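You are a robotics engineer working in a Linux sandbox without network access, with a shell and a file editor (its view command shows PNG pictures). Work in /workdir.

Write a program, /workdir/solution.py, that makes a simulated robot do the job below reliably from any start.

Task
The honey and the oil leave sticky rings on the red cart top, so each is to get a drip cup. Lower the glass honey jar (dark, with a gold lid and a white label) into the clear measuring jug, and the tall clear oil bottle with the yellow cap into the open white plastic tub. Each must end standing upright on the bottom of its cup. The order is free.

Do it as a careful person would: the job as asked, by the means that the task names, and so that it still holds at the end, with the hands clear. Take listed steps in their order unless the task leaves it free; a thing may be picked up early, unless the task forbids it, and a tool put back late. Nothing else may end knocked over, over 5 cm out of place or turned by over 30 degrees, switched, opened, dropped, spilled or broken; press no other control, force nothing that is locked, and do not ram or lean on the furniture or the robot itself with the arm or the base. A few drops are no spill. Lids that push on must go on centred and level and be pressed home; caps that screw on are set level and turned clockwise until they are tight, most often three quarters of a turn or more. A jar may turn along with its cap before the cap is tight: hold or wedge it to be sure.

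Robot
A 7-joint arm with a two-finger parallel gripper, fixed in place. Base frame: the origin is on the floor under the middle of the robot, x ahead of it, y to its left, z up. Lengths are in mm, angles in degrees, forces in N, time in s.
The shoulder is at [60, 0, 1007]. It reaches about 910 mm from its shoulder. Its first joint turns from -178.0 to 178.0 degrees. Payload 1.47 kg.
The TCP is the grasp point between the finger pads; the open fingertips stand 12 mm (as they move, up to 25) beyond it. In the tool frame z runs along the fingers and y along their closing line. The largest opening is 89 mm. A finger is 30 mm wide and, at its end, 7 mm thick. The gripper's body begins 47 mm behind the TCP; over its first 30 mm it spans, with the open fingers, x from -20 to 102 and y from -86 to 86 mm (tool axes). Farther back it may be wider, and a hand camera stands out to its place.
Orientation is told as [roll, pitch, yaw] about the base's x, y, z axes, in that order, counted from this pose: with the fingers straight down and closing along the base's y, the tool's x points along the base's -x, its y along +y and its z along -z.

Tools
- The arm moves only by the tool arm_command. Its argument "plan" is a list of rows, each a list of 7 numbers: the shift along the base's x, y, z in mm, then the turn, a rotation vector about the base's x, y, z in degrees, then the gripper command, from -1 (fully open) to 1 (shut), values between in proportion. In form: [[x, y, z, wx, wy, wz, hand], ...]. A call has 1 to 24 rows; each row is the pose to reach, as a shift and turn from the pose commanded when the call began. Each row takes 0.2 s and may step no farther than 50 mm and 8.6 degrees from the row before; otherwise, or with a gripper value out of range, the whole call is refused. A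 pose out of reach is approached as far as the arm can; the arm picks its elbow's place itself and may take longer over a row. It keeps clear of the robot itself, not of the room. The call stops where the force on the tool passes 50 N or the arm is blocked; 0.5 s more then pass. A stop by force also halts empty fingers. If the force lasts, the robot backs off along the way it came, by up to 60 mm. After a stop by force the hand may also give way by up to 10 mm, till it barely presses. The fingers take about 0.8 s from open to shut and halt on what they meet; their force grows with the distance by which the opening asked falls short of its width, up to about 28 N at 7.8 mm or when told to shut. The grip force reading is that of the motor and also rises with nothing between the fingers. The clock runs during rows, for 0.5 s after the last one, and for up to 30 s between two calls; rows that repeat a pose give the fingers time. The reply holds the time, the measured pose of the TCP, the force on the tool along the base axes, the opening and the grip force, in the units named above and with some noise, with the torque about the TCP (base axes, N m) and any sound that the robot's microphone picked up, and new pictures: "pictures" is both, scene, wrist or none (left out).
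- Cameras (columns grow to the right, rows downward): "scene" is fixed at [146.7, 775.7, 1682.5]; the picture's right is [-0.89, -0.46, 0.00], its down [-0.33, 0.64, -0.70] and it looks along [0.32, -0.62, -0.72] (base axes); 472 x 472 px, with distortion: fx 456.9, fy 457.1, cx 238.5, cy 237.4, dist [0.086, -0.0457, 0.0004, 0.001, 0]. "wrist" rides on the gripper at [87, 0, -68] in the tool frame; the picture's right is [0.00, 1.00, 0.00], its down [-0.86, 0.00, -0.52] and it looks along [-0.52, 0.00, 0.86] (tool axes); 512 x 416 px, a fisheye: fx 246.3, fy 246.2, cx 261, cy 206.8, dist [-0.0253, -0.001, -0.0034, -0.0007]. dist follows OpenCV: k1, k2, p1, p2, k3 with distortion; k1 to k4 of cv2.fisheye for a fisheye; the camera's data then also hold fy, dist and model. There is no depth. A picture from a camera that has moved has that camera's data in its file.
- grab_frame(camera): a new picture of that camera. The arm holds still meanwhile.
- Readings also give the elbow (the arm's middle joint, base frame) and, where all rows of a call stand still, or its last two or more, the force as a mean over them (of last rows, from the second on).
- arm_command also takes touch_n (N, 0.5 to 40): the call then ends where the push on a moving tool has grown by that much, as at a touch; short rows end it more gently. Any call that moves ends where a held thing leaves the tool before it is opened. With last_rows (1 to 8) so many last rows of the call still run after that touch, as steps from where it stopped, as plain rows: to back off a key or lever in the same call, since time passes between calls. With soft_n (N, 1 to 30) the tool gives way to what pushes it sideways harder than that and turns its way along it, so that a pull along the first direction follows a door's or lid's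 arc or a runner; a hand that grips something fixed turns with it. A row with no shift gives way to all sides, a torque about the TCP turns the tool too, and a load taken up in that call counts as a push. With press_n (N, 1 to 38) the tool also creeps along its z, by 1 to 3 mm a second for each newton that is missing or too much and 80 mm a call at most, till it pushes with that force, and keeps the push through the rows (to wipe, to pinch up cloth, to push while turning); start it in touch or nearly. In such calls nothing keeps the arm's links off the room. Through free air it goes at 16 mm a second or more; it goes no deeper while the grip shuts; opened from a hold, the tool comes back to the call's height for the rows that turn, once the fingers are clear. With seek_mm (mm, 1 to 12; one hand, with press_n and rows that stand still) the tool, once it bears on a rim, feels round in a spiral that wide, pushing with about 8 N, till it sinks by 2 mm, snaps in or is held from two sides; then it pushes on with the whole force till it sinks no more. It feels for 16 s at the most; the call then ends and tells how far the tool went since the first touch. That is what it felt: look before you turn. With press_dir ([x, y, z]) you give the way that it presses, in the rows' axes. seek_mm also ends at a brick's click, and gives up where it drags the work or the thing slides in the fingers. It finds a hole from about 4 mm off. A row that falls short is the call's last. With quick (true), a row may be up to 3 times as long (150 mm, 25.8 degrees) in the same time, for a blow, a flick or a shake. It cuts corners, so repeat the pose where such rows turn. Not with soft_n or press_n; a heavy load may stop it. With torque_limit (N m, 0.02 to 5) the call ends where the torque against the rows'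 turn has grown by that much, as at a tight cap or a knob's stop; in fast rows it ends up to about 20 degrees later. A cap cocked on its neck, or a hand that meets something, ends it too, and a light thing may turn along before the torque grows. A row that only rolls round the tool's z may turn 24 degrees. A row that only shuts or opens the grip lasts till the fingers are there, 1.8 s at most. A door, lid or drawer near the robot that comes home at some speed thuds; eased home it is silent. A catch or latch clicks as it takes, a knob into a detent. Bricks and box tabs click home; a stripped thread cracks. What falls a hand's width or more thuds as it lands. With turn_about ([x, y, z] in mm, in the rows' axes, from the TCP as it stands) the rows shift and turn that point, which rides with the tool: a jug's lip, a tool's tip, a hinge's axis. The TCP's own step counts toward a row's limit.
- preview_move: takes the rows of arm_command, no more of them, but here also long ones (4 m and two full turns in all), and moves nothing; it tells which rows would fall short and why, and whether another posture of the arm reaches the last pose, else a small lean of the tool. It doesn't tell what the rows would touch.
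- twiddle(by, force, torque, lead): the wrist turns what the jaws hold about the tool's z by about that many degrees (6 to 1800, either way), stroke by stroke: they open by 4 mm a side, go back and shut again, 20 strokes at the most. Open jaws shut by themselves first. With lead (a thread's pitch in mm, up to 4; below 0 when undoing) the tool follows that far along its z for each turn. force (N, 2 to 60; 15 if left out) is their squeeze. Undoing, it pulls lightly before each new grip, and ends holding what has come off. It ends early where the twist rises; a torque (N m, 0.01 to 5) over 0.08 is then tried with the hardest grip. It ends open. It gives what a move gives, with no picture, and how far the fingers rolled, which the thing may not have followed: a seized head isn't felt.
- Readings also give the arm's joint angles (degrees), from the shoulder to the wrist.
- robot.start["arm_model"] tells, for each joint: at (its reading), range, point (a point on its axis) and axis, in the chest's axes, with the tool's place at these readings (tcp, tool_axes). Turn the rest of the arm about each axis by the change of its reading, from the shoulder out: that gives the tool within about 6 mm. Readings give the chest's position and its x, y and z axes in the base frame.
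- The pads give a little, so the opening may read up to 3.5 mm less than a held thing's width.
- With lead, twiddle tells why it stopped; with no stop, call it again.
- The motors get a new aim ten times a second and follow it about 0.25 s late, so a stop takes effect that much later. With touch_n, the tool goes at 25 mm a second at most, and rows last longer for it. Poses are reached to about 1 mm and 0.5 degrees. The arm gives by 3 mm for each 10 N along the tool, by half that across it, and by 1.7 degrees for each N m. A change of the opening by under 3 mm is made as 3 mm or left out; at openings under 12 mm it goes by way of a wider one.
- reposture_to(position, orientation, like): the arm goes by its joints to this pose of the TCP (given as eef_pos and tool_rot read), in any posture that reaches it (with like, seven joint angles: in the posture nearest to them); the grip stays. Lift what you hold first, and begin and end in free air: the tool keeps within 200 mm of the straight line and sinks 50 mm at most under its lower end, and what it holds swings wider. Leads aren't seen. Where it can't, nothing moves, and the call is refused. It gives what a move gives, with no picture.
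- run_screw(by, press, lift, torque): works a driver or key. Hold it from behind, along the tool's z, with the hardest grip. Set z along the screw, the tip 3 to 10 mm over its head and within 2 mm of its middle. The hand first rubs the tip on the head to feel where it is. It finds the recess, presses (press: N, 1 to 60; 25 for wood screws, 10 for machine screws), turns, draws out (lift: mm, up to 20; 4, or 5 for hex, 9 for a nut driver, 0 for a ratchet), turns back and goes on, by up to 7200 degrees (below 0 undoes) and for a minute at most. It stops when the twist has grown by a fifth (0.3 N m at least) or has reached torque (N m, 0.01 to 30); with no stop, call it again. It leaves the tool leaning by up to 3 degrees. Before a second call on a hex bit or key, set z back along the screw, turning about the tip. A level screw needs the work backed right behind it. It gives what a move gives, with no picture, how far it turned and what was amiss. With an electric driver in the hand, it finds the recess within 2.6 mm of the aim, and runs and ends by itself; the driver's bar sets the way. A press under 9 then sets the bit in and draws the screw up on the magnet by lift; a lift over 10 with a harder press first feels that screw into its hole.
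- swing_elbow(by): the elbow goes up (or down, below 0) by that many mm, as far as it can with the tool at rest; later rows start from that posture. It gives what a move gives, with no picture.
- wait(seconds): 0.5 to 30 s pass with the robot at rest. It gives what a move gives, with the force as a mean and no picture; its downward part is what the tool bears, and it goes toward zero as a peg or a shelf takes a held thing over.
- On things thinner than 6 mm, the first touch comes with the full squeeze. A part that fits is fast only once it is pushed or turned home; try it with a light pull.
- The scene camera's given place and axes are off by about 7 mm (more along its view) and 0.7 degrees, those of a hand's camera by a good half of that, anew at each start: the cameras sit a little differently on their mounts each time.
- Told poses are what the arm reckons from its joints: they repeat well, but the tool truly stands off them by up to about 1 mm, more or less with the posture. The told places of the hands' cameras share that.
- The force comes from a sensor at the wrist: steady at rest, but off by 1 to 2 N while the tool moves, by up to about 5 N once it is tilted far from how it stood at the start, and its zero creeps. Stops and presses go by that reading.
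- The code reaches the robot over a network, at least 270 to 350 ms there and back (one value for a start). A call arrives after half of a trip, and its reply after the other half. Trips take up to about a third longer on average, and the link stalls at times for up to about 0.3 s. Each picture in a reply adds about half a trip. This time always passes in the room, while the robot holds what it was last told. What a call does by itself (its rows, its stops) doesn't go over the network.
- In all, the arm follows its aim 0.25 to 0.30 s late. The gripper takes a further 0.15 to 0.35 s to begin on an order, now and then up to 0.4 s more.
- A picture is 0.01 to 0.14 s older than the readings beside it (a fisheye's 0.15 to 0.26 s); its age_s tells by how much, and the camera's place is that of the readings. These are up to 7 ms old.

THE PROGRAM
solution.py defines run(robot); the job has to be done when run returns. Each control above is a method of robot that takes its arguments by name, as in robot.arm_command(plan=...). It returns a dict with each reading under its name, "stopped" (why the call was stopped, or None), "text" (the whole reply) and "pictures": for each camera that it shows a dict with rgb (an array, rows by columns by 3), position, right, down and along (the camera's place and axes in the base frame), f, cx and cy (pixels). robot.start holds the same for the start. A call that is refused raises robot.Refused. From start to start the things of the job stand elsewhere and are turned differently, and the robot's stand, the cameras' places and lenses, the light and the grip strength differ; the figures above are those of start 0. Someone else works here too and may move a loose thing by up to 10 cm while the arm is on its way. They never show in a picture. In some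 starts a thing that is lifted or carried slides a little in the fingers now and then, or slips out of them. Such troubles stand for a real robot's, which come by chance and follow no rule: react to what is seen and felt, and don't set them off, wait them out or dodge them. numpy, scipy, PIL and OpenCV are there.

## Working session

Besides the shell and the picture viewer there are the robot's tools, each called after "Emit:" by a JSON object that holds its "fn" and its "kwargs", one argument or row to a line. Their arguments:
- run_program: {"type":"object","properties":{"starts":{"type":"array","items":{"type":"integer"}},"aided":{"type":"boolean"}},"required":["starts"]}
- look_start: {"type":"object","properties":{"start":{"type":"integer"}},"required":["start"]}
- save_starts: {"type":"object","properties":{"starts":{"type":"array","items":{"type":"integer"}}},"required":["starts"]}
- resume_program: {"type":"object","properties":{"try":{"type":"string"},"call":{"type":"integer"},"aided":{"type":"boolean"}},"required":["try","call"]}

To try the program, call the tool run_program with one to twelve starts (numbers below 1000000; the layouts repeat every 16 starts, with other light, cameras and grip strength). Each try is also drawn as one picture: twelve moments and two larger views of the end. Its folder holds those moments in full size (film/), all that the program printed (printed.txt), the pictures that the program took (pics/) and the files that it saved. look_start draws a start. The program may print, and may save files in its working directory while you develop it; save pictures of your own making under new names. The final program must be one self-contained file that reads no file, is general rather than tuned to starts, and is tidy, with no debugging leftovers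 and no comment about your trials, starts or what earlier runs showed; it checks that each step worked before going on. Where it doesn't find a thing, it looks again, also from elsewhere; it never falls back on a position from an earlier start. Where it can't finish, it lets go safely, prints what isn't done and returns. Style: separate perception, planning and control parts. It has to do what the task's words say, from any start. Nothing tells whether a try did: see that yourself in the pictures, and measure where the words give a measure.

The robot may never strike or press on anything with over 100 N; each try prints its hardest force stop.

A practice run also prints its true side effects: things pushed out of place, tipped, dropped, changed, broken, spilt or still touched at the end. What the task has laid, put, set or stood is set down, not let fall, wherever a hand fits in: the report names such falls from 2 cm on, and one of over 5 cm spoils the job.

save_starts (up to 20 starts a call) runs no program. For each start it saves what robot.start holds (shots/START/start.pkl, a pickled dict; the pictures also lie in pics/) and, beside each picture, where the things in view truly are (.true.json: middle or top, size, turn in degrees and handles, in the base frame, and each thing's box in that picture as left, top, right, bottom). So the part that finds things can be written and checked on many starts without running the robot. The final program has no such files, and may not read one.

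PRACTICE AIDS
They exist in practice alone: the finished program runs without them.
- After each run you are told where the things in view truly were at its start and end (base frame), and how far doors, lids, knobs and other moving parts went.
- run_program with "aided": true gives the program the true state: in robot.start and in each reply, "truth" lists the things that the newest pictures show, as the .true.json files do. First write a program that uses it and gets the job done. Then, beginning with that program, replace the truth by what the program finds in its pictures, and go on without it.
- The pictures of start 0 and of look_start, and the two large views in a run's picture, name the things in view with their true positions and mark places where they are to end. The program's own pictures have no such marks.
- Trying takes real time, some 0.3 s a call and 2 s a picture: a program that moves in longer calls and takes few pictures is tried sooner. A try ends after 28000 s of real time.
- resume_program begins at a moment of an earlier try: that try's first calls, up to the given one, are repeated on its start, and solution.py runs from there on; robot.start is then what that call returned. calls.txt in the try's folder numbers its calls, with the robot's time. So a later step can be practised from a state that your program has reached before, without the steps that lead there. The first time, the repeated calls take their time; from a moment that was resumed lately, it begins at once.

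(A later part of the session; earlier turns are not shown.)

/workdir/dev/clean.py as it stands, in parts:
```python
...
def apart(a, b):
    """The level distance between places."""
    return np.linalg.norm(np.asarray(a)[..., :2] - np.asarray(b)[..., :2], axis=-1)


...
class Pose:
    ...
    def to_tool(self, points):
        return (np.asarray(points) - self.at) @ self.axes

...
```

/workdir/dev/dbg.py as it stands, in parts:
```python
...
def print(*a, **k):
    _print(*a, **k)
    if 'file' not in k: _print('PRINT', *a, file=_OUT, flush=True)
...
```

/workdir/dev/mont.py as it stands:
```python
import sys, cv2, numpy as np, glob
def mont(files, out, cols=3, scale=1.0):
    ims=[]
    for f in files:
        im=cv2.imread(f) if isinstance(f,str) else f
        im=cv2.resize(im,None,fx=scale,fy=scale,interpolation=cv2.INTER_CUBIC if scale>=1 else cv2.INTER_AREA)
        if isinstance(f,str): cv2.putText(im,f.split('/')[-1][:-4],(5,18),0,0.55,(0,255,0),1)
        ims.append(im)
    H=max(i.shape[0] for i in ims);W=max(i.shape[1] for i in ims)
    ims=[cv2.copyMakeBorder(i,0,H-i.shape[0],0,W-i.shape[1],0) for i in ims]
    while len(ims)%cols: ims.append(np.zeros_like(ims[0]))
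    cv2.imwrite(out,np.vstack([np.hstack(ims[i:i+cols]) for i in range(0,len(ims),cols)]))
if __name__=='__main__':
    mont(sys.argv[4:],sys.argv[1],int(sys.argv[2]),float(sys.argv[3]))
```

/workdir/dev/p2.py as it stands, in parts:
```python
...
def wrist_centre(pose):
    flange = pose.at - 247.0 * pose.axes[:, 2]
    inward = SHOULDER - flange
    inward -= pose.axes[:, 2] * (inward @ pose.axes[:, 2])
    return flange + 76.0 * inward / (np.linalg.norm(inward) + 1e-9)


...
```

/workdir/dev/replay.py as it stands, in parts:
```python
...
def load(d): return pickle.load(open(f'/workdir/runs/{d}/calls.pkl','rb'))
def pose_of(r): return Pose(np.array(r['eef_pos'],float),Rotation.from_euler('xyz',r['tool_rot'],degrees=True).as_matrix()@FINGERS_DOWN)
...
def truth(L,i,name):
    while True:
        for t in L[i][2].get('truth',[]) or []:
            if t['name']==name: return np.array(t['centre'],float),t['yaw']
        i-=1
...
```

```bash
cd /workdir/dev; cat >> replay.py <<'E'
def joints_at(L,r):
    m=L[0][2]['arm_model']; R=np.eye(3); t=np.zeros(3); P=[]; A=[]
    for q,q0,p,a in zip(r['joint angles'],m['at'],m['point'],m['axis']):
        p=np.array(p); a=np.array(a); P.append(R@p+t+[0,0,1007]); A.append(R@a)
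        Ri=Rotation.from_rotvec(a/np.linalg.norm(a)*(q-q0),degrees=True).as_matrix(); t=t+R@(p-Ri@p); R=R@Ri
    return np.array(P),np.array(A)
E
cat > t28.py <<'E'
from replay import *
import glob
for d in sorted(x.split('/')[-1] for a in sys.argv[1:] for x in glob.glob(f'/workdir/runs/{a}*')):
    L=load(d); jug=truth(L,len(L)-1,'measuring jug')[0]; seen=set()
    for i,(a,k,r) in enumerate(L):
        if a=='arm_command' and 'as much as' in (r['stopped'] or '') and pose_of(r).lean>30:
            p=pose_of(r); P,A=joints_at(L,r); w=P[5]; key=(round(p.at[0]/30),round(p.lean))
            if key in seen: continue
            seen.add(key)
            print(d[4:],f'sw{p.swivel:.0f} lean{p.lean:.0f} z{p.at[2]:.0f} wrist',np.round(w),'tool',np.round(p.to_tool(w)),'model',np.round(p.to_tool(wrist_centre(p))),'j6axis',np.round(A[5],1),f'jug{apart(w,jug):.0f}')
E
python t28.py 022 026
```

```text
start122 sw-0 lean45 z921 wrist [ 439.    4. 1074.] tool [ -31.  -69. -247.] model [ -76.    1. -247.] j6axis [0.7 0.3 0.6] jug152
start122 sw0 lean71 z1062 wrist [ 364.  341. 1083.] tool [ -64.   41. -246.] model [ -76.   -2. -247.] j6axis [-0.8  0.3 -0.5] jug209
start122 sw46 lean70 z1043 wrist [ 452.  172. 1079.] tool [ -52.   55. -247.] model [ -29.  -70. -247.] j6axis [-0.6 -0.4 -0.7] jug18
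start146 sw0 lean71 z1074 wrist [ 255.  278. 1083.] tool [ -76.   -3. -247.] model [ -76.    0. -247.] j6axis [-0.8  0.6  0. ] jug246
start146 sw77 lean70 z1046 wrist [ 324.   71. 1176.] tool [  49.  -59. -247.] model [ -15.  -74. -247.] j6axis [0.2 0.7 0.7] jug109
start27 sw44 lean45 z923 wrist [ 250. -527. 1090.] tool [ -11.  -75. -247.] model [ -39.  -65. -247.] j6axis [ 0.7 -0.1  0.7] jug338
start27 sw30 lean45 z922 wrist [ 209. -365. 1107.] tool [  16.  -74. -247.] model [ -54.  -53. -247.] j6axis [ 0.4 -0.6  0.7] jug209
start27 sw62 lean70 z1037 wrist [ 170. -170. 1165.] tool [  47.  -60. -247.] model [ -22.  -73. -247.] j6axis [ 0.7 -0.1  0.7] jug169
start9 sw78 lean70 z1041 wrist [ 331.   51. 1172.] tool [  50.  -58. -247.] model [ -14.  -75. -247.] j6axis [0.3 0.6 0.7] jug119
start176 sw60 lean55 z923 wrist [ 446. -183. 1083.] tool [  24.  -73. -247.] model [ -14.  -75. -247.] j6axis [0.6 0.2 0.8] jug291
start176 sw30 lean70 z1038 wrist [ 292.  165. 1165.] tool [  45.  -61. -247.] model [ -43.  -62. -247.] j6axis [0.6 0.1 0.8] jug128
start177 sw62 lean70 z1037 wrist [ 345.  124. 1161.] tool [  43.  -63. -246.] model [ -19.  -74. -247.] j6axis [0.4 0.5 0.8] jug33
start179 sw46 lean55 z922 wrist [ 404. -110. 1098.] tool [  42.  -64. -247.] model [ -27.  -71. -247.] j6axis [ 0.7 -0.1  0.7] jug295
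start179 sw1 lean70 z1063 wrist [ 279.  294. 1073.] tool [ -76.   -3. -247.] model [ -76.   -1. -247.] j6axis [-0.8  0.6  0. ] jug181
start179 sw47 lean70 z1037 wrist [ 270.  102. 1156.] tool [  36.  -67. -247.] model [ -29.  -70. -247.] j6axis [0.4 0.4 0.8] jug174
start180 sw60 lean55 z922 wrist [ 410. -135. 1099.] tool [  43.  -63. -247.] model [ -13.  -75. -247.] j6axis [0.7 0.1 0.7] jug322
start180 sw91 lean70 z1037 wrist [ 423.  180. 1163.] tool [  44.  -62. -246.] model [  -5.  -76. -247.] j6axis [0.  0.6 0.8] jug76
start181 sw45 lean55 z922 wrist [ 328.  -94. 1100.] tool [  44.  -62. -247.] model [ -25.  -72. -247.] j6axis [ 0.7 -0.1  0.7] jug217
start181 sw77 lean70 z1037 wrist [ 345.  101. 1168.] tool [  50.  -58. -247.] model [ -12.  -75. -247.] j6axis [0.2 0.7 0.7] jug24
start182 sw45 lean55 z923 wrist [ 374.  -68. 1100.] tool [  43.  -62. -247.] model [ -27.  -71. -247.] j6axis [ 0.7 -0.1  0.7] jug246
```

```bash
cd /workdir; ls dev; wc -l dev/p*.py; cat dev/build.sh; cat dev/p0.py
```

```text
base.py
build.sh
cam.py
clean.py
clean014.py
clean015.py
clean022.py
cleanx.py
data.py
dbg.py
e1.py
e2.py
e3.py
e4.py
e5.py
hang.py
last_good.py
lay.py
mont.py
moved.py
p0.py
p1.py
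p1b.py
p2.py
p3.py
replay.py
rooms.py
sum.sh
t10.py
t11.py
t20.py
t21.py
t22.py
t23.py
t24.py
t25.py
t26.py
t27.py
t28.py
topple.sh
v4
v5
x_body.py
x_post.py
x_probe.py
x_slip.py
x_slip2.py
x_slip3.py
x_slip4.py
x_slip5.py
x_topple.py
  139 dev/p0.py
  396 dev/p1.py
   33 dev/p1b.py
  317 dev/p2.py
  435 dev/p3.py
 1320 total
#!/bin/bash
cd /workdir/dev
cat p0.py p1.py p2.py p3.py > clean.py
if [ "$1" = final ]; then cp clean.py ../solution.py; else cat clean.py dbg.py > ../solution.py; fi
python -m py_compile ../solution.py && wc -l ../solution.py
"""Stand the honey jar in the measuring jug and the oil bottle in the white tub.

Lengths are in mm, angles in degrees and forces in N; places are in the base frame.
"""
import itertools
from dataclasses import dataclass, replace

import cv2
import numpy as np
from scipy import ndimage, optimize
from scipy.spatial.transform import Rotation

# ======================================================================================
# The things, the robot and some geometry
# ======================================================================================

CART_TOP = 860.0
SHOULDER = np.array([60.0, 0.0, 1007.0])
FINGERS_DOWN = np.diag([-1.0, 1.0, -1.0])
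FULL_GAP = 89.0
UP = np.array([0.0, 0.0, 1.0])


@dataclass(frozen=True)
class Kind:
    """A round thing that stands upright and is recognised by its top: a rim or a lid."""
    name: str
    height: float
    top_radius: float
    body_radius: float
    yellowness: tuple           # the range of View.yellow within its top
    outlines: tuple             # layers of a View that outline its top, and how far down its side each does
    weight: float = 0.0         # 0 for a cup, which is never lifted


JAR = Kind('honey jar', 98.5, 29.4, 35.0, (0.12, 0.52), (('gold', 2.0), ('yellow', 14.0)), weight=5.0)
BOTTLE = Kind('oil bottle', 269.0, 17.6, 41.0, (0.42, 1.0), (('yellow', 15.0),), weight=9.5)
JUG = Kind('measuring jug', 145.0, 61.2, 61.0, (-0.2, 0.2), (('light', 0.0),))
TUB = Kind('white tub', 100.0, 59.1, 59.0, (-0.2, 0.25), (('light', 0.0),))
CUP_OF = {JAR: JUG, BOTTLE: TUB}
CUP_FLOOR = 4.0
SPOUT_LENGTH, SPOUT_HALF_ANGLE, HANDLE_LENGTH = 12.0, 30.0, 43.0


class Trouble(Exception):
    """A step did not work."""


class NotFound(Trouble):
    """A thing is nowhere to be seen upright on the cart."""


def turn(axis, angle):
    return Rotation.from_euler(axis, angle, degrees=True).as_matrix()


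def wrap(angle):
    return (angle + 180.0) % 360.0 - 180.0


def unit(angle):
    """Level unit vectors that point along these angles."""
    angle = np.radians(angle)
    return np.stack([np.cos(angle), np.sin(angle), np.zeros_like(angle)], -1)


def at_height(place, z):
    xy = np.asarray(place, float)[..., :2]
    return np.concatenate([xy, np.broadcast_to(z, xy.shape[:-1])[..., None]], -1)


def apart(a, b):
    """The level distance between places."""
    return np.linalg.norm(np.asarray(a)[..., :2] - np.asarray(b)[..., :2], axis=-1)


def azimuth(place):
    place = np.asarray(place)
    return np.degrees(np.arctan2(place[..., 1] - SHOULDER[1], place[..., 0] - SHOULDER[0]))


def polar(angle, distance, z):
    """The place at this azimuth and distance from the shoulder's axis."""
    return at_height(SHOULDER + distance * unit(angle), z)


def square_grid(centre, half, step):
    ticks = np.arange(-half, half + step / 2, step)
    return np.stack(np.meshgrid(centre[0] + ticks, centre[1] + ticks, indexing='ij'), -1)


def level_rings(centre, z, inner, outer):
    """Points on level rings, by direction and radius."""
    return at_height(centre, z) + unit(np.arange(0.0, 360.0, 10.0))[:, None] * np.linspace(inner, outer, 6)[:, None]


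@dataclass(frozen=True, eq=False)
class Pose:
    """The TCP's place and the tool's axes, as columns."""
    at: np.ndarray
    axes: np.ndarray

    @staticmethod
    def of(at, swivel=0.0, lean=0.0):
        """Fingers down and leaning toward the camera's side, which faces outward at no swivel."""
        axes = turn('z', azimuth(at) + swivel) @ turn('y', -lean) @ turn('z', 180.0) @ FINGERS_DOWN
        return Pose(np.asarray(at, float), axes)

    @property
    def heading(self):
        return np.degrees(np.arctan2(self.axes[1, 0], self.axes[0, 0]))

    @property
    def swivel(self):
        return wrap(self.heading - azimuth(self.at))

    @property
    def lean(self):
        return np.degrees(np.arcsin(self.axes[2, 0]))

    def shifted(self, by):
        return Pose(self.at + by, self.axes)

    def backed(self, distance, steeper=0.0):
        """Drawn back along the fingers, or along a line that many degrees steeper."""
        return self.shifted(self.axes @ turn('y', -steeper) @ [0.0, 0.0, -distance])

    def raised_to(self, z):
        return Pose(at_height(self.at, z), self.axes)

    def to_base(self, points):
        return self.at + np.asarray(points) @ self.axes.T

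    def to_tool(self, points):
        return (np.asarray(points) - self.at) @ self.axes

    def turn_to(self, other):
        return Rotation.from_matrix(other.axes @ self.axes.T).as_rotvec(degrees=True)
```

```bash
cd /workdir; cat dev/p2.py
```

```text
# ======================================================================================
# Planning
# ======================================================================================

FREE_HEIGHT = 1200.0        # with the TCP this high, the empty hand passes over everything
CARRY_LIFT = 160.0          # a thing lifted this far passes over the jug's rim
FETCH_LIFT = 18.0
LID_GRIP_HEIGHT = 968.5     # the fingertips just cover the lid, so that they reach deep into the jug
CLEAR_HEIGHT = LID_GRIP_HEIGHT + CARRY_LIFT     # and this high, over all but the bottle
JAR_GRIP_HEIGHT = 922.0
TURNING_HEIGHT = 955.0      # held this high by its body, the jar can be turned over
BOTTLE_GRIP_HEIGHT = 1030.0     # well over the tub's rim, and well under the bottle's shoulder
BOTTLE_SETBACK = 7.0            # keeps the palm and the camera off the bottle
AMPLE_ROOM, ENOUGH_ROOM = 32.0, 15.0
UNSEEN_ROOM = 30.0          # the air over low things can't be seen to be empty; a high hand may feel its way this far into it
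FALL_LENGTH = 100.0
SPOUT_SHIFT = 4.0           # toward the spout the rim leaves the knuckles more room

# Spheres (x, y, z, radius) in the tool frame; a finger's y counts from its pad.
FINGER_SPHERES = np.array([[0, 4, 6, 15], [0, 10, -20, 18], [0, 22, -55, 22]], float)
BODY_SPHERES = np.array([[0, 20, -78, 38], [0, -20, -78, 38], [0, 15, -115, 42], [0, -15, -115, 42],
                         [-30, 0, -92, 30], [93, 0, -72, 31], [60, 0, -100, 22],
                         [0, 0, -160, 52], [0, 0, -205, 47], [0, 0, -250, 47]], float)


@dataclass(frozen=True, eq=False)
class Grasp:
    """How a thing that stands at a place is taken."""
    kind: Kind
    place: np.ndarray
    pose: Pose
    width: float
    opening: float          # the gap between the fingers on their way in
    release: float          # and on their way out
    standoff: float         # the way in begins this far back
    lift: float
    steeper: float = 0.0    # by so much the way in is steeper than the fingers
    slack: float = 15.0     # the thing may slide this far and still be held

    @property
    def entry(self):
        return self.pose.backed(self.standoff, self.steeper)

    @property
    def above_entry(self):
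        return self.entry.raised_to(max(self.entry.at[2], CLEAR_HEIGHT))

    @property
    def lifted(self):
        return self.pose.shifted(self.lift * UP)

    @property
    def foot(self):
        """The middle of the thing's bottom, in the tool frame."""
        return self.pose.to_tool(at_height(self.place, CART_TOP))

    def moved_to(self, place):
        return replace(self, place=place, pose=self.pose.shifted(at_height(place - self.place, 0.0)))

    def pose_over(self, place, lift, swivel=None):
        """The pose that holds the thing upright, with its foot this high over a place."""
        axes = Pose.of(at_height(place, 0.0), self.pose.swivel if swivel is None else swivel, self.pose.lean).axes
        return Pose(at_height(place, CART_TOP + lift) - axes @ self.foot, axes)

    def held_points(self, pose):
        """The outline of the held thing when the tool has this pose."""
        kind = self.kind
        shoulder = kind.height - 2.0 * (kind.body_radius - kind.top_radius) - 10.0
        rings = [level_rings(self.place, CART_TOP + z, radius, radius)[::3, 0] for z, radius in
                 ((0.0, kind.body_radius), (shoulder / 2, kind.body_radius), (shoulder, kind.body_radius),
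                  (kind.height, kind.top_radius))]
        return pose.to_base(self.pose.to_tool(np.concatenate(rings)))


def wrist_centre(pose):
    flange = pose.at - 247.0 * pose.axes[:, 2]
    inward = SHOULDER - flange
    inward -= pose.axes[:, 2] * (inward @ pose.axes[:, 2])
    return flange + 76.0 * inward / (np.linalg.norm(inward) + 1e-9)


def stretch(pose):
    return np.linalg.norm(wrist_centre(pose) - SHOULDER)


def reachable(*poses):
    return all(200.0 < stretch(pose) < 636.0 for pose in poses)


def elbow_sag(elbow, pose):
    """How far the elbow lies under its highest place; it has none while the wrist is over the shoulder."""
    axis = wrist_centre(pose) - SHOULDER
    if axis @ unit(azimuth(pose.at)) < 65.0:
        return 0.0
    axis /= np.linalg.norm(axis)
    across = elbow - SHOULDER - axis * ((elbow - SHOULDER) @ axis)
    return np.linalg.norm(across) * np.hypot(axis[0], axis[1]) - across[2]


def between(a, b, share, curved=False):
    """A pose on the way from a to b: straight, or curved round the shoulder's axis."""
    def mix(first, last):
        return first + share * (last - first)
    at = mix(a.at, b.at)
    if curved:
        at = polar(mix(azimuth(a.at), azimuth(b.at)), mix(apart(a.at, SHOULDER), apart(b.at, SHOULDER)), at[2])
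    swing = wrap(azimuth(b.at) - azimuth(a.at)) + b.swivel - a.swivel
    return Pose.of(at, a.heading + share * swing - azimuth(at), mix(a.lean, b.lean))


def way(*poses):
    """Poses at short intervals along straight moves through these poses."""
    steps = [poses[0]]
    for a, b in zip(poses, poses[1:]):
        count = int(max(np.linalg.norm(b.at - a.at) / 22.0, np.hypot(b.swivel - a.swivel, b.lean - a.lean) / 12.0)) + 1
        steps += [between(a, b, (k + 1) / count) for k in range(count)]
    return steps


class Room:
    """The free room round a thing to be taken: the clutter, with the other things put in by their shapes."""

    def __init__(self, clutter, places, spout, taken):
        self.clutter = clutter
        grid, solid = clutter.grid, clutter.solid.copy()
        shapes = [(place, kind.body_radius, kind.height + CUP_FLOOR) for kind, place in places.items() if kind != taken]
        if JUG in places:
            shapes += [(places[JUG] + length * unit(spout)[:2], radius, JUG.height) for length, radius in
                       ((JUG.body_radius - 8.0, 20.0), (-JUG.body_radius - HANDLE_LENGTH / 2, HANDLE_LENGTH / 2))]
        for place, radius, _ in [(places[taken], taken.body_radius, 0.0), *shapes]:
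            solid[apart(grid, place) < radius + 20.0] = False
        parts, _ = ndimage.label(ndimage.binary_dilation(solid, np.ones((3, 3, 3))))
        footprints = ndimage.binary_opening(solid[..., 0] & solid[..., 3])
        solid &= np.isin(parts, parts[..., 0][footprints])
        for place, radius, height in shapes:
            solid[apart(grid, place) < radius] |= clutter.levels < CART_TOP + height - 5.0
        self.distance = (ndimage.distance_transform_edt(~solid) - 0.5) * clutter.STEP

    def distances(self, points):
        origin = at_height(self.clutter.grid[0, 0], self.clutter.levels[0])
        return ndimage.map_coordinates(self.distance, (points - origin).T / self.clutter.STEP, order=1, mode='nearest')

    def clearance(self, poses, gap, grasp=None):
        """The least room that the hand, and the thing of a grasp, have at these poses."""
        fingers = FINGER_SPHERES + [0.0, gap / 2, 0.0, 0.0]
        spheres = np.concatenate([fingers, fingers * [1, -1, 1, 1], BODY_SPHERES])
        centres = np.array([[*pose.to_base(spheres[:, :3]), wrist_centre(pose)] for pose in poses])
        radii = np.tile([*spheres[:, 3], 60.0], len(poses))
        centres = centres.reshape(-1, 3)
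        room = (np.minimum(self.distances(centres), centres[:, 2] - CART_TOP) - radii).min()
        if grasp:
            held = self.distances(np.concatenate([grasp.held_points(pose) for pose in poses]))
            room = min(room, held.min() + 10.0)     # its place and shape are known better than the hand's
        return room

    def fall_room(self, pose):
        """How far from the cart's edge the jar would lie if it left the fingers and fell over to either side."""
        lying = pose.to_base([[0.0, side * FALL_LENGTH, 0.0] for side in (-1.0, 1.0)])
        cells = (lying[:, :2] - self.clutter.grid[0, 0]).T / self.clutter.STEP
        return ndimage.map_coordinates(self.clutter.from_edge, cells, order=1).min() - JAR.body_radius

    def grasp_clearance(self, grasp):
        poses = grasp.above_entry, grasp.entry, grasp.pose, grasp.lifted
        return self.clearance(way(*poses), grasp.opening) if reachable(*poses) else -np.inf

    def open_spots(self, jar, nearest, farthest, reach):
        """Places well inside the bare top and near the jar, the most open ones first."""
        grid = self.clutter.grid
        bare = self.clutter.bare | (apart(grid, jar) < JAR.body_radius + 15.0)
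        spots = grid[::2, ::2][ndimage.distance_transform_edt(bare)[::2, ::2] * self.clutter.STEP >= 80.0]
        spots = spots[(apart(spots, SHOULDER) > nearest) & (apart(spots, SHOULDER) < farthest) & (apart(spots, jar) < reach)]
        openness = np.minimum(self.distances(at_height(spots, CART_TOP + JUG.height)), 135.0)
        return spots[np.argsort(0.15 * apart(spots, jar) - openness)]


def jug_target(jug, spout):
    """Where the jar goes in the jug, and the swivel at which the fingers close along the spout."""
    return jug + SPOUT_SHIFT * unit(spout)[:2], (spout - azimuth(jug)) % 180.0 - 90.0


def plan_lid_grasp(room, jar, jug, spout):
    """The best upright grasp of the lid that leads to the jug, and the room that it has."""
    target, last_swivel = jug_target(jug, spout)
    best, best_room, best_merit = None, -np.inf, -np.inf
    for swivel in np.arange(-135.0, 136.0, 15.0):
        pose = Pose.of(at_height(jar, LID_GRIP_HEIGHT), swivel)
        grasp = Grasp(JAR, jar, pose, width=59.0, opening=76.0, release=64.0, standoff=CARRY_LIFT, lift=CARRY_LIFT)
        free = room.grasp_clearance(grasp)
        if free > 0.0:
            carry = way(grasp.pose, grasp.lifted, grasp.pose_over(target, CARRY_LIFT, last_swivel))
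            free = min(free, room.clearance(carry, grasp.width, grasp), max(room.fall_room(pose), 0.0))
        merit = min(free, AMPLE_ROOM) - 0.03 * abs(swivel - last_swivel) - 0.02 * abs(swivel)
        if merit > best_merit:
            best, best_room, best_merit = grasp, free, merit
    return best, best_room


def body_grasp(place, pose, lift):
    return Grasp(JAR, place, pose, width=69.0, opening=FULL_GAP, release=FULL_GAP, standoff=130.0, lift=lift)


def plan_fetch(room, jar, jug, spout):
    """For a jar that can't be lifted where it stands: a slanting grasp and a low way to an open spot.

    Gives the grasp, the places that the jar passes and the room that all of it has.
    """
    grasps = [body_grasp(jar, Pose.of(at_height(jar, JAR_GRIP_HEIGHT), swivel, lean), FETCH_LIFT)
              for lean in (35.0, 45.0, 55.0) for swivel in np.arange(-75.0, 76.0, 15.0)]
    grasps = sorted(((min(room.grasp_clearance(grasp), AMPLE_ROOM), grasp) for grasp in grasps),
                    key=lambda pair: 0.05 * abs(pair[1].pose.swivel) + 0.05 * abs(pair[1].pose.lean - 45.0) - pair[0])
    detours = [[], *([spot] for spot in room.open_spots(jar, 0.0, np.inf, 90.0)[:1])]
    best = None, [], -np.inf
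    for spot in room.open_spots(jar, 300.0, 575.0, 400.0)[:6]:
        onward = plan_lid_grasp(room, spot, jug, spout)[1]
        for (free, grasp), detour in itertools.product(grasps[:4], detours):
            if min(free, onward) > best[2] + 2.0:
                carry = [grasp.lifted, *(grasp.pose_over(place, FETCH_LIFT) for place in (*detour, spot))]
                leave = replace(grasp, place=spot, pose=grasp.pose_over(spot, 0.0))
                free = min(free, onward, room.grasp_clearance(leave), room.clearance(way(*carry), grasp.width, grasp))
                if free > best[2] + 2.0 and reachable(*carry):
                    best = grasp, [*detour, spot], free
    return best


def lying_grasp(place, direction, facing, lean):
    """A grasp of the lying jar, with the camera on its lid's side (facing 1) or on its bottom's (-1)."""
    at = at_height(place, CART_TOP + JAR.body_radius) + (JAR_GRIP_HEIGHT - CART_TOP - 48.0) * unit(direction)
    pose = Pose.of(at, direction + 90.0 * (1.0 - facing) - azimuth(at), lean)
    return body_grasp(place, pose, TURNING_HEIGHT - at[2])


def plan_righting(room, jar, direction):
    """For a jar that lies on its side: how it is taken, and how it is left at an open spot; None if it can't be.

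    A quarter turn about the closing line stands it up. If only other grasps have room, it is
    laid down again where and how one that allows this turn has.
    """
    righting = ((1.0, -30.0), (1.0, -15.0), (-1.0, 55.0))
    others = ((1.0, 15.0), (1.0, 45.0), (-1.0, 20.0), (-1.0, -15.0))
    spots = room.open_spots(jar, 330.0, 540.0, 400.0)[:6]

    def free(grasp):
        return min(room.grasp_clearance(grasp), AMPLE_ROOM) if abs(grasp.pose.swivel) < 150.0 else -np.inf

    def ways_to_stand(facing, lean):
        for spot, swivel in itertools.product(spots, np.arange(-60.0, 61.0, 30.0)):
            pose = Pose.of(at_height(spot, JAR_GRIP_HEIGHT), swivel, lean + 90.0 * facing)
            yield body_grasp(spot, pose, TURNING_HEIGHT - JAR_GRIP_HEIGHT), AMPLE_ROOM

    def ways_to_lay(facing, lean):
        for spot, turned in itertools.product(spots, np.arange(0.0, 360.0, 30.0)):
            yield lying_grasp(spot, turned, facing, lean), max(free(lying_grasp(spot, turned, *hold)) for hold in righting)

    for holds, ways_to_leave in ((righting, ways_to_stand), (others, ways_to_lay)):
        best, best_merit = None, 0.0
        for facing, lean in holds:
            take = lying_grasp(jar, direction, facing, lean)
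            upright = body_grasp(jar, Pose.of(at_height(jar, JAR_GRIP_HEIGHT), 0.0, lean + 90.0 * facing), 0.0)
            for leave, onward in ways_to_leave(facing, lean) if free(take) > 0.0 else ():
                carry = way(take.lifted, leave.lifted)
                merit = min(free(take), free(leave), onward, room.clearance(carry, take.width, upright))
                merit *= 1.0 - 0.015 * len(carry)
                if merit > best_merit and reachable(*carry):
                    best, best_merit = (take, leave), merit
        if best:
            return best
    return None


def plan_bottle_grasp(room, place):
    """The best nearly level grasp of the bottle's body at a place, and the room that it has.

    Held so, a bottle that slides stays upright between the fingers. Near the robot the hand has to
    come in sideways, and does so from over the cart, where the room has been seen.
    """
    side = np.copysign(1.0, wrap(azimuth(place) - azimuth(room.clutter.middle)))
    poses = [Pose.of(at_height(place, BOTTLE_GRIP_HEIGHT), side * swivel, 70.0).backed(BOTTLE_SETBACK)
             for swivel in np.arange(0.0, 91.0, 15.0)]
    grasps = [Grasp(BOTTLE, place, pose, width=76.0, opening=FULL_GAP, release=FULL_GAP, standoff=185.0,
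                    lift=CARRY_LIFT, steeper=40.0, slack=45.0) for pose in poses]
    return max(((grasp, min(room.grasp_clearance(grasp), AMPLE_ROOM)) for grasp in grasps),
               key=lambda pair: pair[1] + 0.3 * min(stretch(pair[0].pose), 280.0) - 0.05 * abs(pair[0].pose.swivel))


def rest_pose(pose):
    """The pose near the robot and high over the cart to which the hand draws back from this one."""
    return Pose.of(polar(azimuth(pose.at), 290.0, 1290.0), 0.0, 15.0)


def survey_poses(azimuths, outer):
    """A sweep over the cart, with the camera turned farther out and nearer in by turns."""
    angles = np.linspace(*azimuths, int(abs(azimuths[1] - azimuths[0]) / 14.0) + 2)
    stances = ((440.0, 25.0), (440.0, 45.0)) if outer else ((340.0, 46.0), (300.0, 30.0))
    return [Pose.of(polar(angle, distance, 1280.0), 0.0, lean)
            for angle, (distance, lean) in zip(angles, itertools.cycle(stances))]


def overhead_poses(kind, place, spread=110.0):
    """Poses from which the empty hand's camera looks down on a place, from its left to its right."""
    z = max(FREE_HEIGHT, CART_TOP + kind.height + 120.0)
    poses = []
    for side, back in ((1.0, 60.0), (0.0, 20.0), (-1.0, 60.0)):
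        aside = side * np.arctan2(spread, apart(place, SHOULDER))
        wanted = apart(place, SHOULDER) * np.cos(aside) - back - (80.0 if kind == BOTTLE else 0.0)
        nearer = [Pose.of(polar(azimuth(place) + np.degrees(aside), distance, z), 0.0,
                          np.interp(distance, (240.0, 360.0), (12.0, 35.0)))
                  for distance in (*np.arange(wanted, 240.0, -10.0), 240.0)]
        poses.append(next(filter(reachable, nearer)))
    return poses


def jug_viewpoints(over_jug):
    """Poses near the one over the jug from which the camera sees its rim past the held jar."""
    shifts = (0.0, 0.0, 0.0), (-60.0, 0.0, 70.0), (-30.0, 70.0, 70.0), (-30.0, -70.0, 70.0)
    return list(filter(reachable, (over_jug.shifted(turn('z', over_jug.heading) @ shift) for shift in shifts)))
```

```bash
cd /workdir; cat dev/p3.py
```

```text
# ======================================================================================
# Control
# ======================================================================================

class Arm:
    """Moves and readings. A move that does not end as asked raises Trouble."""
    ROW_TIME, MOST_ROWS, MOST_SAG = 0.2, 24, 25.0

    def __init__(self, robot):
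        self.robot, self.reading, self.grip = robot, robot.start, -1.0

    @property
    def pose(self):
        axes = Rotation.from_euler('xyz', self.reading['tool_rot'], degrees=True).as_matrix() @ FINGERS_DOWN
        return Pose(np.array(self.reading['eef_pos'], float), axes)

    @property
    def gap(self):
        return self.reading['finger_gap']

    def picture(self, camera):
        return self.robot.grab_frame(camera=camera)['pictures'][camera]

    def send(self, rows, **options):
        try:
            self.reading = self.robot.arm_command(plan=[[*map(float, row), self.grip] for row in rows], **options)
        except self.robot.Refused as refusal:
            raise Trouble(f'a move was refused: {refusal}') from refusal
        return self.reading['stopped']

    def follow(self, poses, **options):
        """Go through these poses, a row each, as far as the arm can; tells whether a touch ended the move."""
        for first in range(0, len(poses), self.MOST_ROWS):
            start, part = self.pose, poses[first:first + self.MOST_ROWS]
            stop = self.send([[*(pose.at - start.at), *start.turn_to(pose)] for pose in part], **options)
            if stop and 'as much as was asked' in stop:
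                return True
            if stop:
                raise Trouble(f'the arm {stop}')
            if not self.is_at(part[-1]):
                break
        return False

    def is_at(self, goal):
        return np.linalg.norm(self.pose.at - goal.at) < 5.0 and np.linalg.norm(self.pose.turn_to(goal)) < 3.0

    def move_toward(self, goal, speed=140.0, curved=False):
        """A move through free air that starts and ends gently, and leaves the elbow up."""
        start = self.pose
        coarse = [between(start, goal, share, curved) for share in np.linspace(0.0, 1.0, 9)]
        length = sum(np.linalg.norm(b.at - a.at) for a, b in zip(coarse, coarse[1:]))
        swing = sum(np.linalg.norm(a.turn_to(b)) for a, b in zip(coarse, coarse[1:]))
        count = int(max(length / (speed * self.ROW_TIME), swing / 5.0)) + 2
        shares = 0.5 - 0.5 * np.cos(np.pi * np.arange(1, count + 1) / count)
        self.follow([between(start, goal, share, curved) for share in shares])
        sag = elbow_sag(np.array(self.reading['elbow']), self.pose)
        if sag > self.MOST_SAG:
            self.raise_elbow(sag)

    def move(self, goal, speed=140.0):
        for _ in range(2):
            self.move_toward(goal, speed)
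            if self.is_at(goal):
                return
        raise Trouble('the arm fell short of its goal')

    def raise_elbow(self, by):
        try:
            self.reading = self.robot.swing_elbow(by=float(by))
        except self.robot.Refused as refusal:
            print(f'The elbow stays where it is: {refusal}')

    def feel(self, goal, force, step=5.0):
        """Go straight and slowly toward a goal; tells whether a touch ended the move."""
        for _ in range(2):
            start = self.pose
            count = int(np.linalg.norm(goal.at - start.at) / step) + 1
            if self.follow([between(start, goal, (k + 1) / count) for k in range(count)], touch_n=force):
                return True
            if self.is_at(goal):
                return False
        raise Trouble('the arm fell short of its goal')

    def creep(self, goal):
        """Go straight and slowly to a goal where nothing should be in the way."""
        if self.feel(goal, 5.0):
            raise Trouble('the hand met something on its way')

    def set_fingers(self, gap):
        self.grip = 1.0 - 2.0 * gap / FULL_GAP
        self.send([[0.0] * 6] * 3)

    def rest(self, seconds):
        self.reading = self.robot.wait(seconds=seconds)

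    def upward_force(self):
        self.rest(0.5)
        return self.reading['ft_force'][2]

    def unfold(self):
        """From any start, come to a posture with the elbow up and the camera facing outward."""
        start = self.pose
        home, roll = rest_pose(start), -self.reading['joint angles'][6]
        poses = [Pose(start.at + share * (home.at - start.at), start.axes) for share in np.linspace(0.1, 1.0, 10)]
        poses += [Pose(home.at, start.axes @ turn('z', share * roll))
                  for share in np.linspace(0.0, 1.0, int(abs(roll) / 8.0) + 2)[1:]]
        self.follow(poses)
        self.untwist(home)

    def is_twisted(self):
        """Whether the upper arm has rolled so far that the elbow can't stay up."""
        return abs(self.reading['joint angles'][2]) > 85.0

    def untwist(self, home):
        """Go to a pose in free air, and there bring the joints to their plainest posture."""
        self.move_toward(home, curved=True)
        orientation = Rotation.from_matrix(home.axes @ FINGERS_DOWN).as_euler('xyz', degrees=True)
        try:
            self.reading = self.robot.reposture_to(position=home.at.tolist(), orientation=orientation.tolist(),
                                                   like=[float(azimuth(home.at)), -35.0, 0.0, 100.0, 0.0, 100.0, 0.0])
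        except self.robot.Refused:
            self.raise_elbow(150.0)


class Job:
    """Looks, plans, moves and checks, and starts a thing's transfer afresh when a step fails."""
    MOST_STEPS = 16

    def __init__(self, robot):
        self.arm, self.scene = Arm(robot), Scene()
        self.start_views = [View(picture) for picture in robot.start['pictures'].values()]
        self.grasp = None       # the grasp under way, from the hand's approach until it is clear again
        self.gripping = False
        self.empty_force = 0.0

    # ---- looking ----

    def look(self):
        pose = self.arm.pose
        return self.scene.add_view(self.arm.picture('wrist'), pose, self.arm.gap,
                                   self.grasp.held_points(pose) if self.gripping else None)

    def look_from(self, poses):
        """Take pictures from a line of poses, beginning at its nearer end."""
        if apart(poses[-1].at, self.arm.pose.at) < apart(poses[0].at, self.arm.pose.at):
            poses = poses[::-1]
        views = []
        for pose in poses:
            self.arm.move_toward(pose, curved=True)
            views.append(self.look())
        return views

    def survey(self, kinds):
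        """Search the whole cart for these things, and again from elsewhere for those not found."""
        views = []
        for outer in (False, True, False):
            azimuths = cart_azimuths(self.start_views + self.scene.views)
            views += self.look_from(survey_poses((-120.0, 120.0) if azimuths is None else azimuths, outer))
            kinds = [kind for kind in kinds if not self.scene.find(kind, views)]
            if not kinds:
                break

    def spot(self, kind):
        """Look from above where a thing should stand, and near by; tells whether it is seen."""
        scene, place = self.scene, self.scene.place(kind)
        if place is None:
            return False
        views = self.look_from(overhead_poses(kind, place))
        confirmed = [scene.confirm(kind, view) for view in views]
        if sum(confirmed) >= 2 and confirmed[-1]:
            return True
        views = views[1:] + self.look_from(overhead_poses(kind, place, 50.0)[::2])
        return scene.find(kind, views, place, 170.0)

    def search(self, kind):
        """Find a thing that is not where it was."""
        for _ in range(2):
            self.scene.expect(kind, None)
            self.survey([kind])
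            if self.spot(kind):
                return
        raise NotFound(f'the {kind.name} was not found')

    def locate(self, kind):
        if not self.spot(kind):
            self.search(kind)

    def spot_lying_jar(self):
        """The place and direction of the jar, if it has fallen over near where it should stand."""
        place = self.scene.place(JAR)
        lying = None if place is None else find_lying_jar(self.scene.views[-5:], place, 220.0)
        return lying and find_lying_jar(self.look_from(overhead_poses(JAR, lying[0], 70.0)), lying[0], 60.0)

    def still_there(self, kind):
        if not self.scene.confirm(kind, self.look()):
            raise Trouble(f'the {kind.name} is no longer where it was')
        return self.scene.place(kind)

    def sight_jug(self, over_jug):
        """With the jar in hand, make sure where the jug stands."""
        views = []
        for pose in jug_viewpoints(over_jug):
            self.arm.move_toward(pose, 90.0)
            self.check_hold()
            views.append(self.look())
            if self.scene.confirm(JUG, views[-1]):
                return
        if not self.scene.find(JUG, views, self.scene.place(JUG), 150.0):
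            raise Trouble(f'the {JUG.name} is no longer where it was')

    def stands_in_cup(self, kind):
        """Whether the pictures show the thing upright on the bottom of its cup."""
        scene, cup = self.scene, CUP_OF[kind]
        place, top = scene.place(kind), CART_TOP + CUP_FLOOR + kind.height
        views = self.look_from(overhead_poses(kind, place, 130.0))
        thing = best_track(views, kind, top, place, 140.0, on_cart=False)
        scene.expect(kind, thing and thing.place())
        if thing is None:
            return False
        if not any([scene.confirm(cup, view) for view in views]):
            self.locate(cup)
        middle = thing.crossing()
        return apart(scene.place(cup), middle) < cup.top_radius - kind.body_radius and abs(middle[2] - top) < 8.0

    # ---- handling ----

    def check_hold(self):
        if abs(self.arm.gap - self.grasp.width) > 4.5:
            raise Trouble(f'the {self.grasp.kind.name} is not in the fingers as it should be')

    def load(self):
        """The share of the gripped thing's weight that the hand bears."""
        return (self.empty_force - self.arm.upward_force()) / self.grasp.kind.weight

    def carry(self, goal, speed=90.0):
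        self.arm.move(goal, speed)
        self.check_hold()

    def hoist(self, goal):
        """Lift the held thing slowly, and stop to check on it if it snags or slides."""
        kind = self.grasp.kind
        for _ in range(4):
            if not 0.5 < self.load() < 1.5:
                raise Trouble(f'the {kind.name} does not hang freely in the hand')
            disturbed = self.arm.feel(goal, 0.6 * kind.weight)
            self.check_hold()
            if not disturbed:
                return
        raise Trouble(f'the {kind.name} does not come up smoothly')

    def approach(self, grasp):
        """Bring the open hand to the entry of a grasp."""
        arm = self.arm
        arm.move(grasp.above_entry)
        arm.set_fingers(grasp.opening)
        self.grasp = grasp
        if arm.pose.at[2] > grasp.entry.at[2] + 5.0:
            arm.creep(grasp.entry)

    def grip_and_lift(self):
        arm, grasp = self.arm, self.grasp
        self.empty_force = arm.upward_force()
        self.gripping = True
        arm.set_fingers(0.0)
        self.check_hold()
        arm.move_toward(grasp.pose.shifted(FETCH_LIFT * UP), 20.0)
        self.hoist(grasp.lifted)

    def pick(self, grasp):
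        """Close in on a standing thing, looking again at each stage, and lift it."""
        kind = grasp.kind
        self.approach(grasp)
        for distance in (0.4 * grasp.standoff, 0.0):
            self.grasp = grasp = grasp.moved_to(self.still_there(kind))
            self.arm.creep(grasp.pose.backed(distance, grasp.steeper))
        if kind == JAR and apart(self.still_there(kind), grasp.place) > 7.0:    # the bottle's cap is out of sight
            raise Trouble(f'the {kind.name} is not between the fingers')
        self.grip_and_lift()

    def lower(self):
        """Lower the held thing until it touches down; tells whether it came all the way down."""
        arm, grasp = self.arm, self.grasp
        start, level = arm.pose, grasp.pose.at[2]
        landing = start.raised_to(level + CUP_FLOOR + grasp.slack + 10.0)
        if start.at[2] > landing.at[2] + 3.0 and arm.feel(landing, 3.0):
            return False
        if not arm.feel(start.raised_to(level - 6.0), 0.6 * grasp.kind.weight, step=1.2):
            raise Trouble(f'the {grasp.kind.name} found nothing to stand on')
        return True

    def let_go(self):
        """Open the fingers, and take the hand back the way it came and up into free air."""
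        arm, grasp = self.arm, self.grasp
        if self.gripping:
            self.scene.expect(grasp.kind, arm.pose.to_base(grasp.foot)[:2])
            arm.set_fingers(grasp.release)
            self.gripping = False
        share = (grasp.entry.at[2] - arm.pose.at[2]) / (grasp.entry.at[2] - grasp.pose.at[2])
        if share > 0.05:
            arm.move(arm.pose.backed(share * grasp.standoff, grasp.steeper), 60.0)
        if arm.pose.at[2] < CLEAR_HEIGHT - 5.0:
            arm.move(arm.pose.raised_to(CLEAR_HEIGHT))
        arm.set_fingers(FULL_GAP)
        self.grasp = None

    def set_down(self, above):
        """Carry the held thing to this pose, and stand it on what is under it."""
        self.carry(above)
        if not self.lower():
            self.carry(above)
            raise Trouble(f'the {self.grasp.kind.name} met something on its way down')
        self.let_go()

    def recover(self):
        """Once all has come to rest, put back what the hand still bears, or set it down, and get clear."""
        arm = self.arm
        for put_back in (True, True, False):
            try:
                grasp = self.grasp
                arm.rest(1.5)
                if self.gripping and self.load() > 0.5:
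                    if put_back and grasp.lift == CARRY_LIFT and apart(arm.pose.at, grasp.pose.at) > 10.0:
                        arm.move(arm.pose.raised_to(max(arm.pose.at[2], grasp.lifted.at[2])), 60.0)
                        arm.move(grasp.lifted, 90.0)
                    self.lower()
                if grasp:
                    self.let_go()
                return
            except Trouble as trouble:
                print(f'While getting clear: {trouble}.')
        arm.set_fingers(self.grasp.release)
        raise Trouble('the hand could not get clear')

    # ---- the two transfers ----

    def room_round(self, kind):
        scene = self.scene
        places = {other: scene.place(other) for other in (kind, *scene.current)}
        return Room(scene.clutter(), places, scene.spout() if JUG in places else None, kind)

    def right_jar(self, place, direction):
        """Stand the fallen jar up again at an open spot, or lay it there so that it can be."""
        self.scene.expect(JAR, place)
        plan = plan_righting(self.room_round(JAR), place, direction)
        if plan is None:
            raise Trouble(f'there is no room to stand the fallen {JAR.name} up')
        take, leave = plan
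        self.approach(take)
        self.arm.creep(take.pose)
        self.grip_and_lift()
        self.grasp = leave
        self.set_down(leave.lifted)

    def move_jar(self):
        """Put the jar into the jug or, if it can't be lifted where it stands, fetch it to an open spot."""
        scene, room = self.scene, self.room_round(JAR)
        jar, jug, spout = scene.place(JAR), scene.place(JUG), scene.spout()
        grasp, free = plan_lid_grasp(room, jar, jug, spout)
        if free < ENOUGH_ROOM:
            fetch, places, fetch_free = plan_fetch(room, jar, jug, spout)
            if fetch_free > max(free + 5.0, 0.0):
                self.pick(fetch)
                for place in places:
                    self.carry(self.grasp.pose_over(place, FETCH_LIFT), 60.0)
                self.set_down(self.arm.pose)
                return
        if free < 0.0:
            raise Trouble(f'there is no room to take the {JAR.name}')

        def over_jug():
            target, swivel = jug_target(scene.place(JUG), scene.spout())
            return self.grasp.pose_over(target, CARRY_LIFT, swivel)

        self.pick(grasp)
        self.sight_jug(over_jug())
        self.set_down(over_jug())

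    def move_bottle(self):
        room = self.room_round(BOTTLE)
        grasp, free = plan_bottle_grasp(room, self.scene.place(BOTTLE))
        in_tub, free_in_tub = plan_bottle_grasp(room, self.scene.place(TUB))
        if min(free, free_in_tub) < -UNSEEN_ROOM:
            raise Trouble(f'there is no room to take the {BOTTLE.name} to the {TUB.name}')
        self.pick(grasp)
        self.set_down(self.grasp.pose_over(in_tub.place, CARRY_LIFT, in_tub.pose.swivel))

    def advance(self, kind):
        """Take the next step toward having a thing in its cup; tells whether it stands there."""
        if self.arm.is_twisted():
            self.arm.untwist(rest_pose(self.arm.pose))
        if self.scene.at_cup(kind):
            return self.stands_in_cup(kind)
        if not self.spot(kind):
            lying = kind == JAR and self.spot_lying_jar()
            if lying:
                self.right_jar(*lying)
                return False
            self.search(kind)
        self.locate(CUP_OF[kind])
        if not self.scene.at_cup(kind):
            {JAR: self.move_jar, BOTTLE: self.move_bottle}[kind]()
        return False

    def stand_in_cup(self, kind):
        for _ in range(self.MOST_STEPS):
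            try:
                if self.advance(kind):
                    return True
            except NotFound as trouble:
                print(f'Leaving the {kind.name}: {trouble}.')
                break
            except Trouble as trouble:
                print(f'Starting afresh with the {kind.name}: {trouble}.')
                self.recover()
        return False

    def run(self):
        done = set()
        try:
            self.arm.unfold()
            self.survey([TUB, JUG, BOTTLE, JAR])
            for kind in CUP_OF:
                if self.stand_in_cup(kind):
                    done.add(kind)
            self.arm.move_toward(rest_pose(self.arm.pose), curved=True)
        except Trouble as trouble:
            print(f'Giving up: {trouble}.')
        for kind, cup in CUP_OF.items():
            print(f'The {kind.name} stands in the {cup.name}.' if kind in done else
                  f'Not done: the {kind.name} does not stand in the {cup.name}.')


def run(robot):
    Job(robot).run()
```

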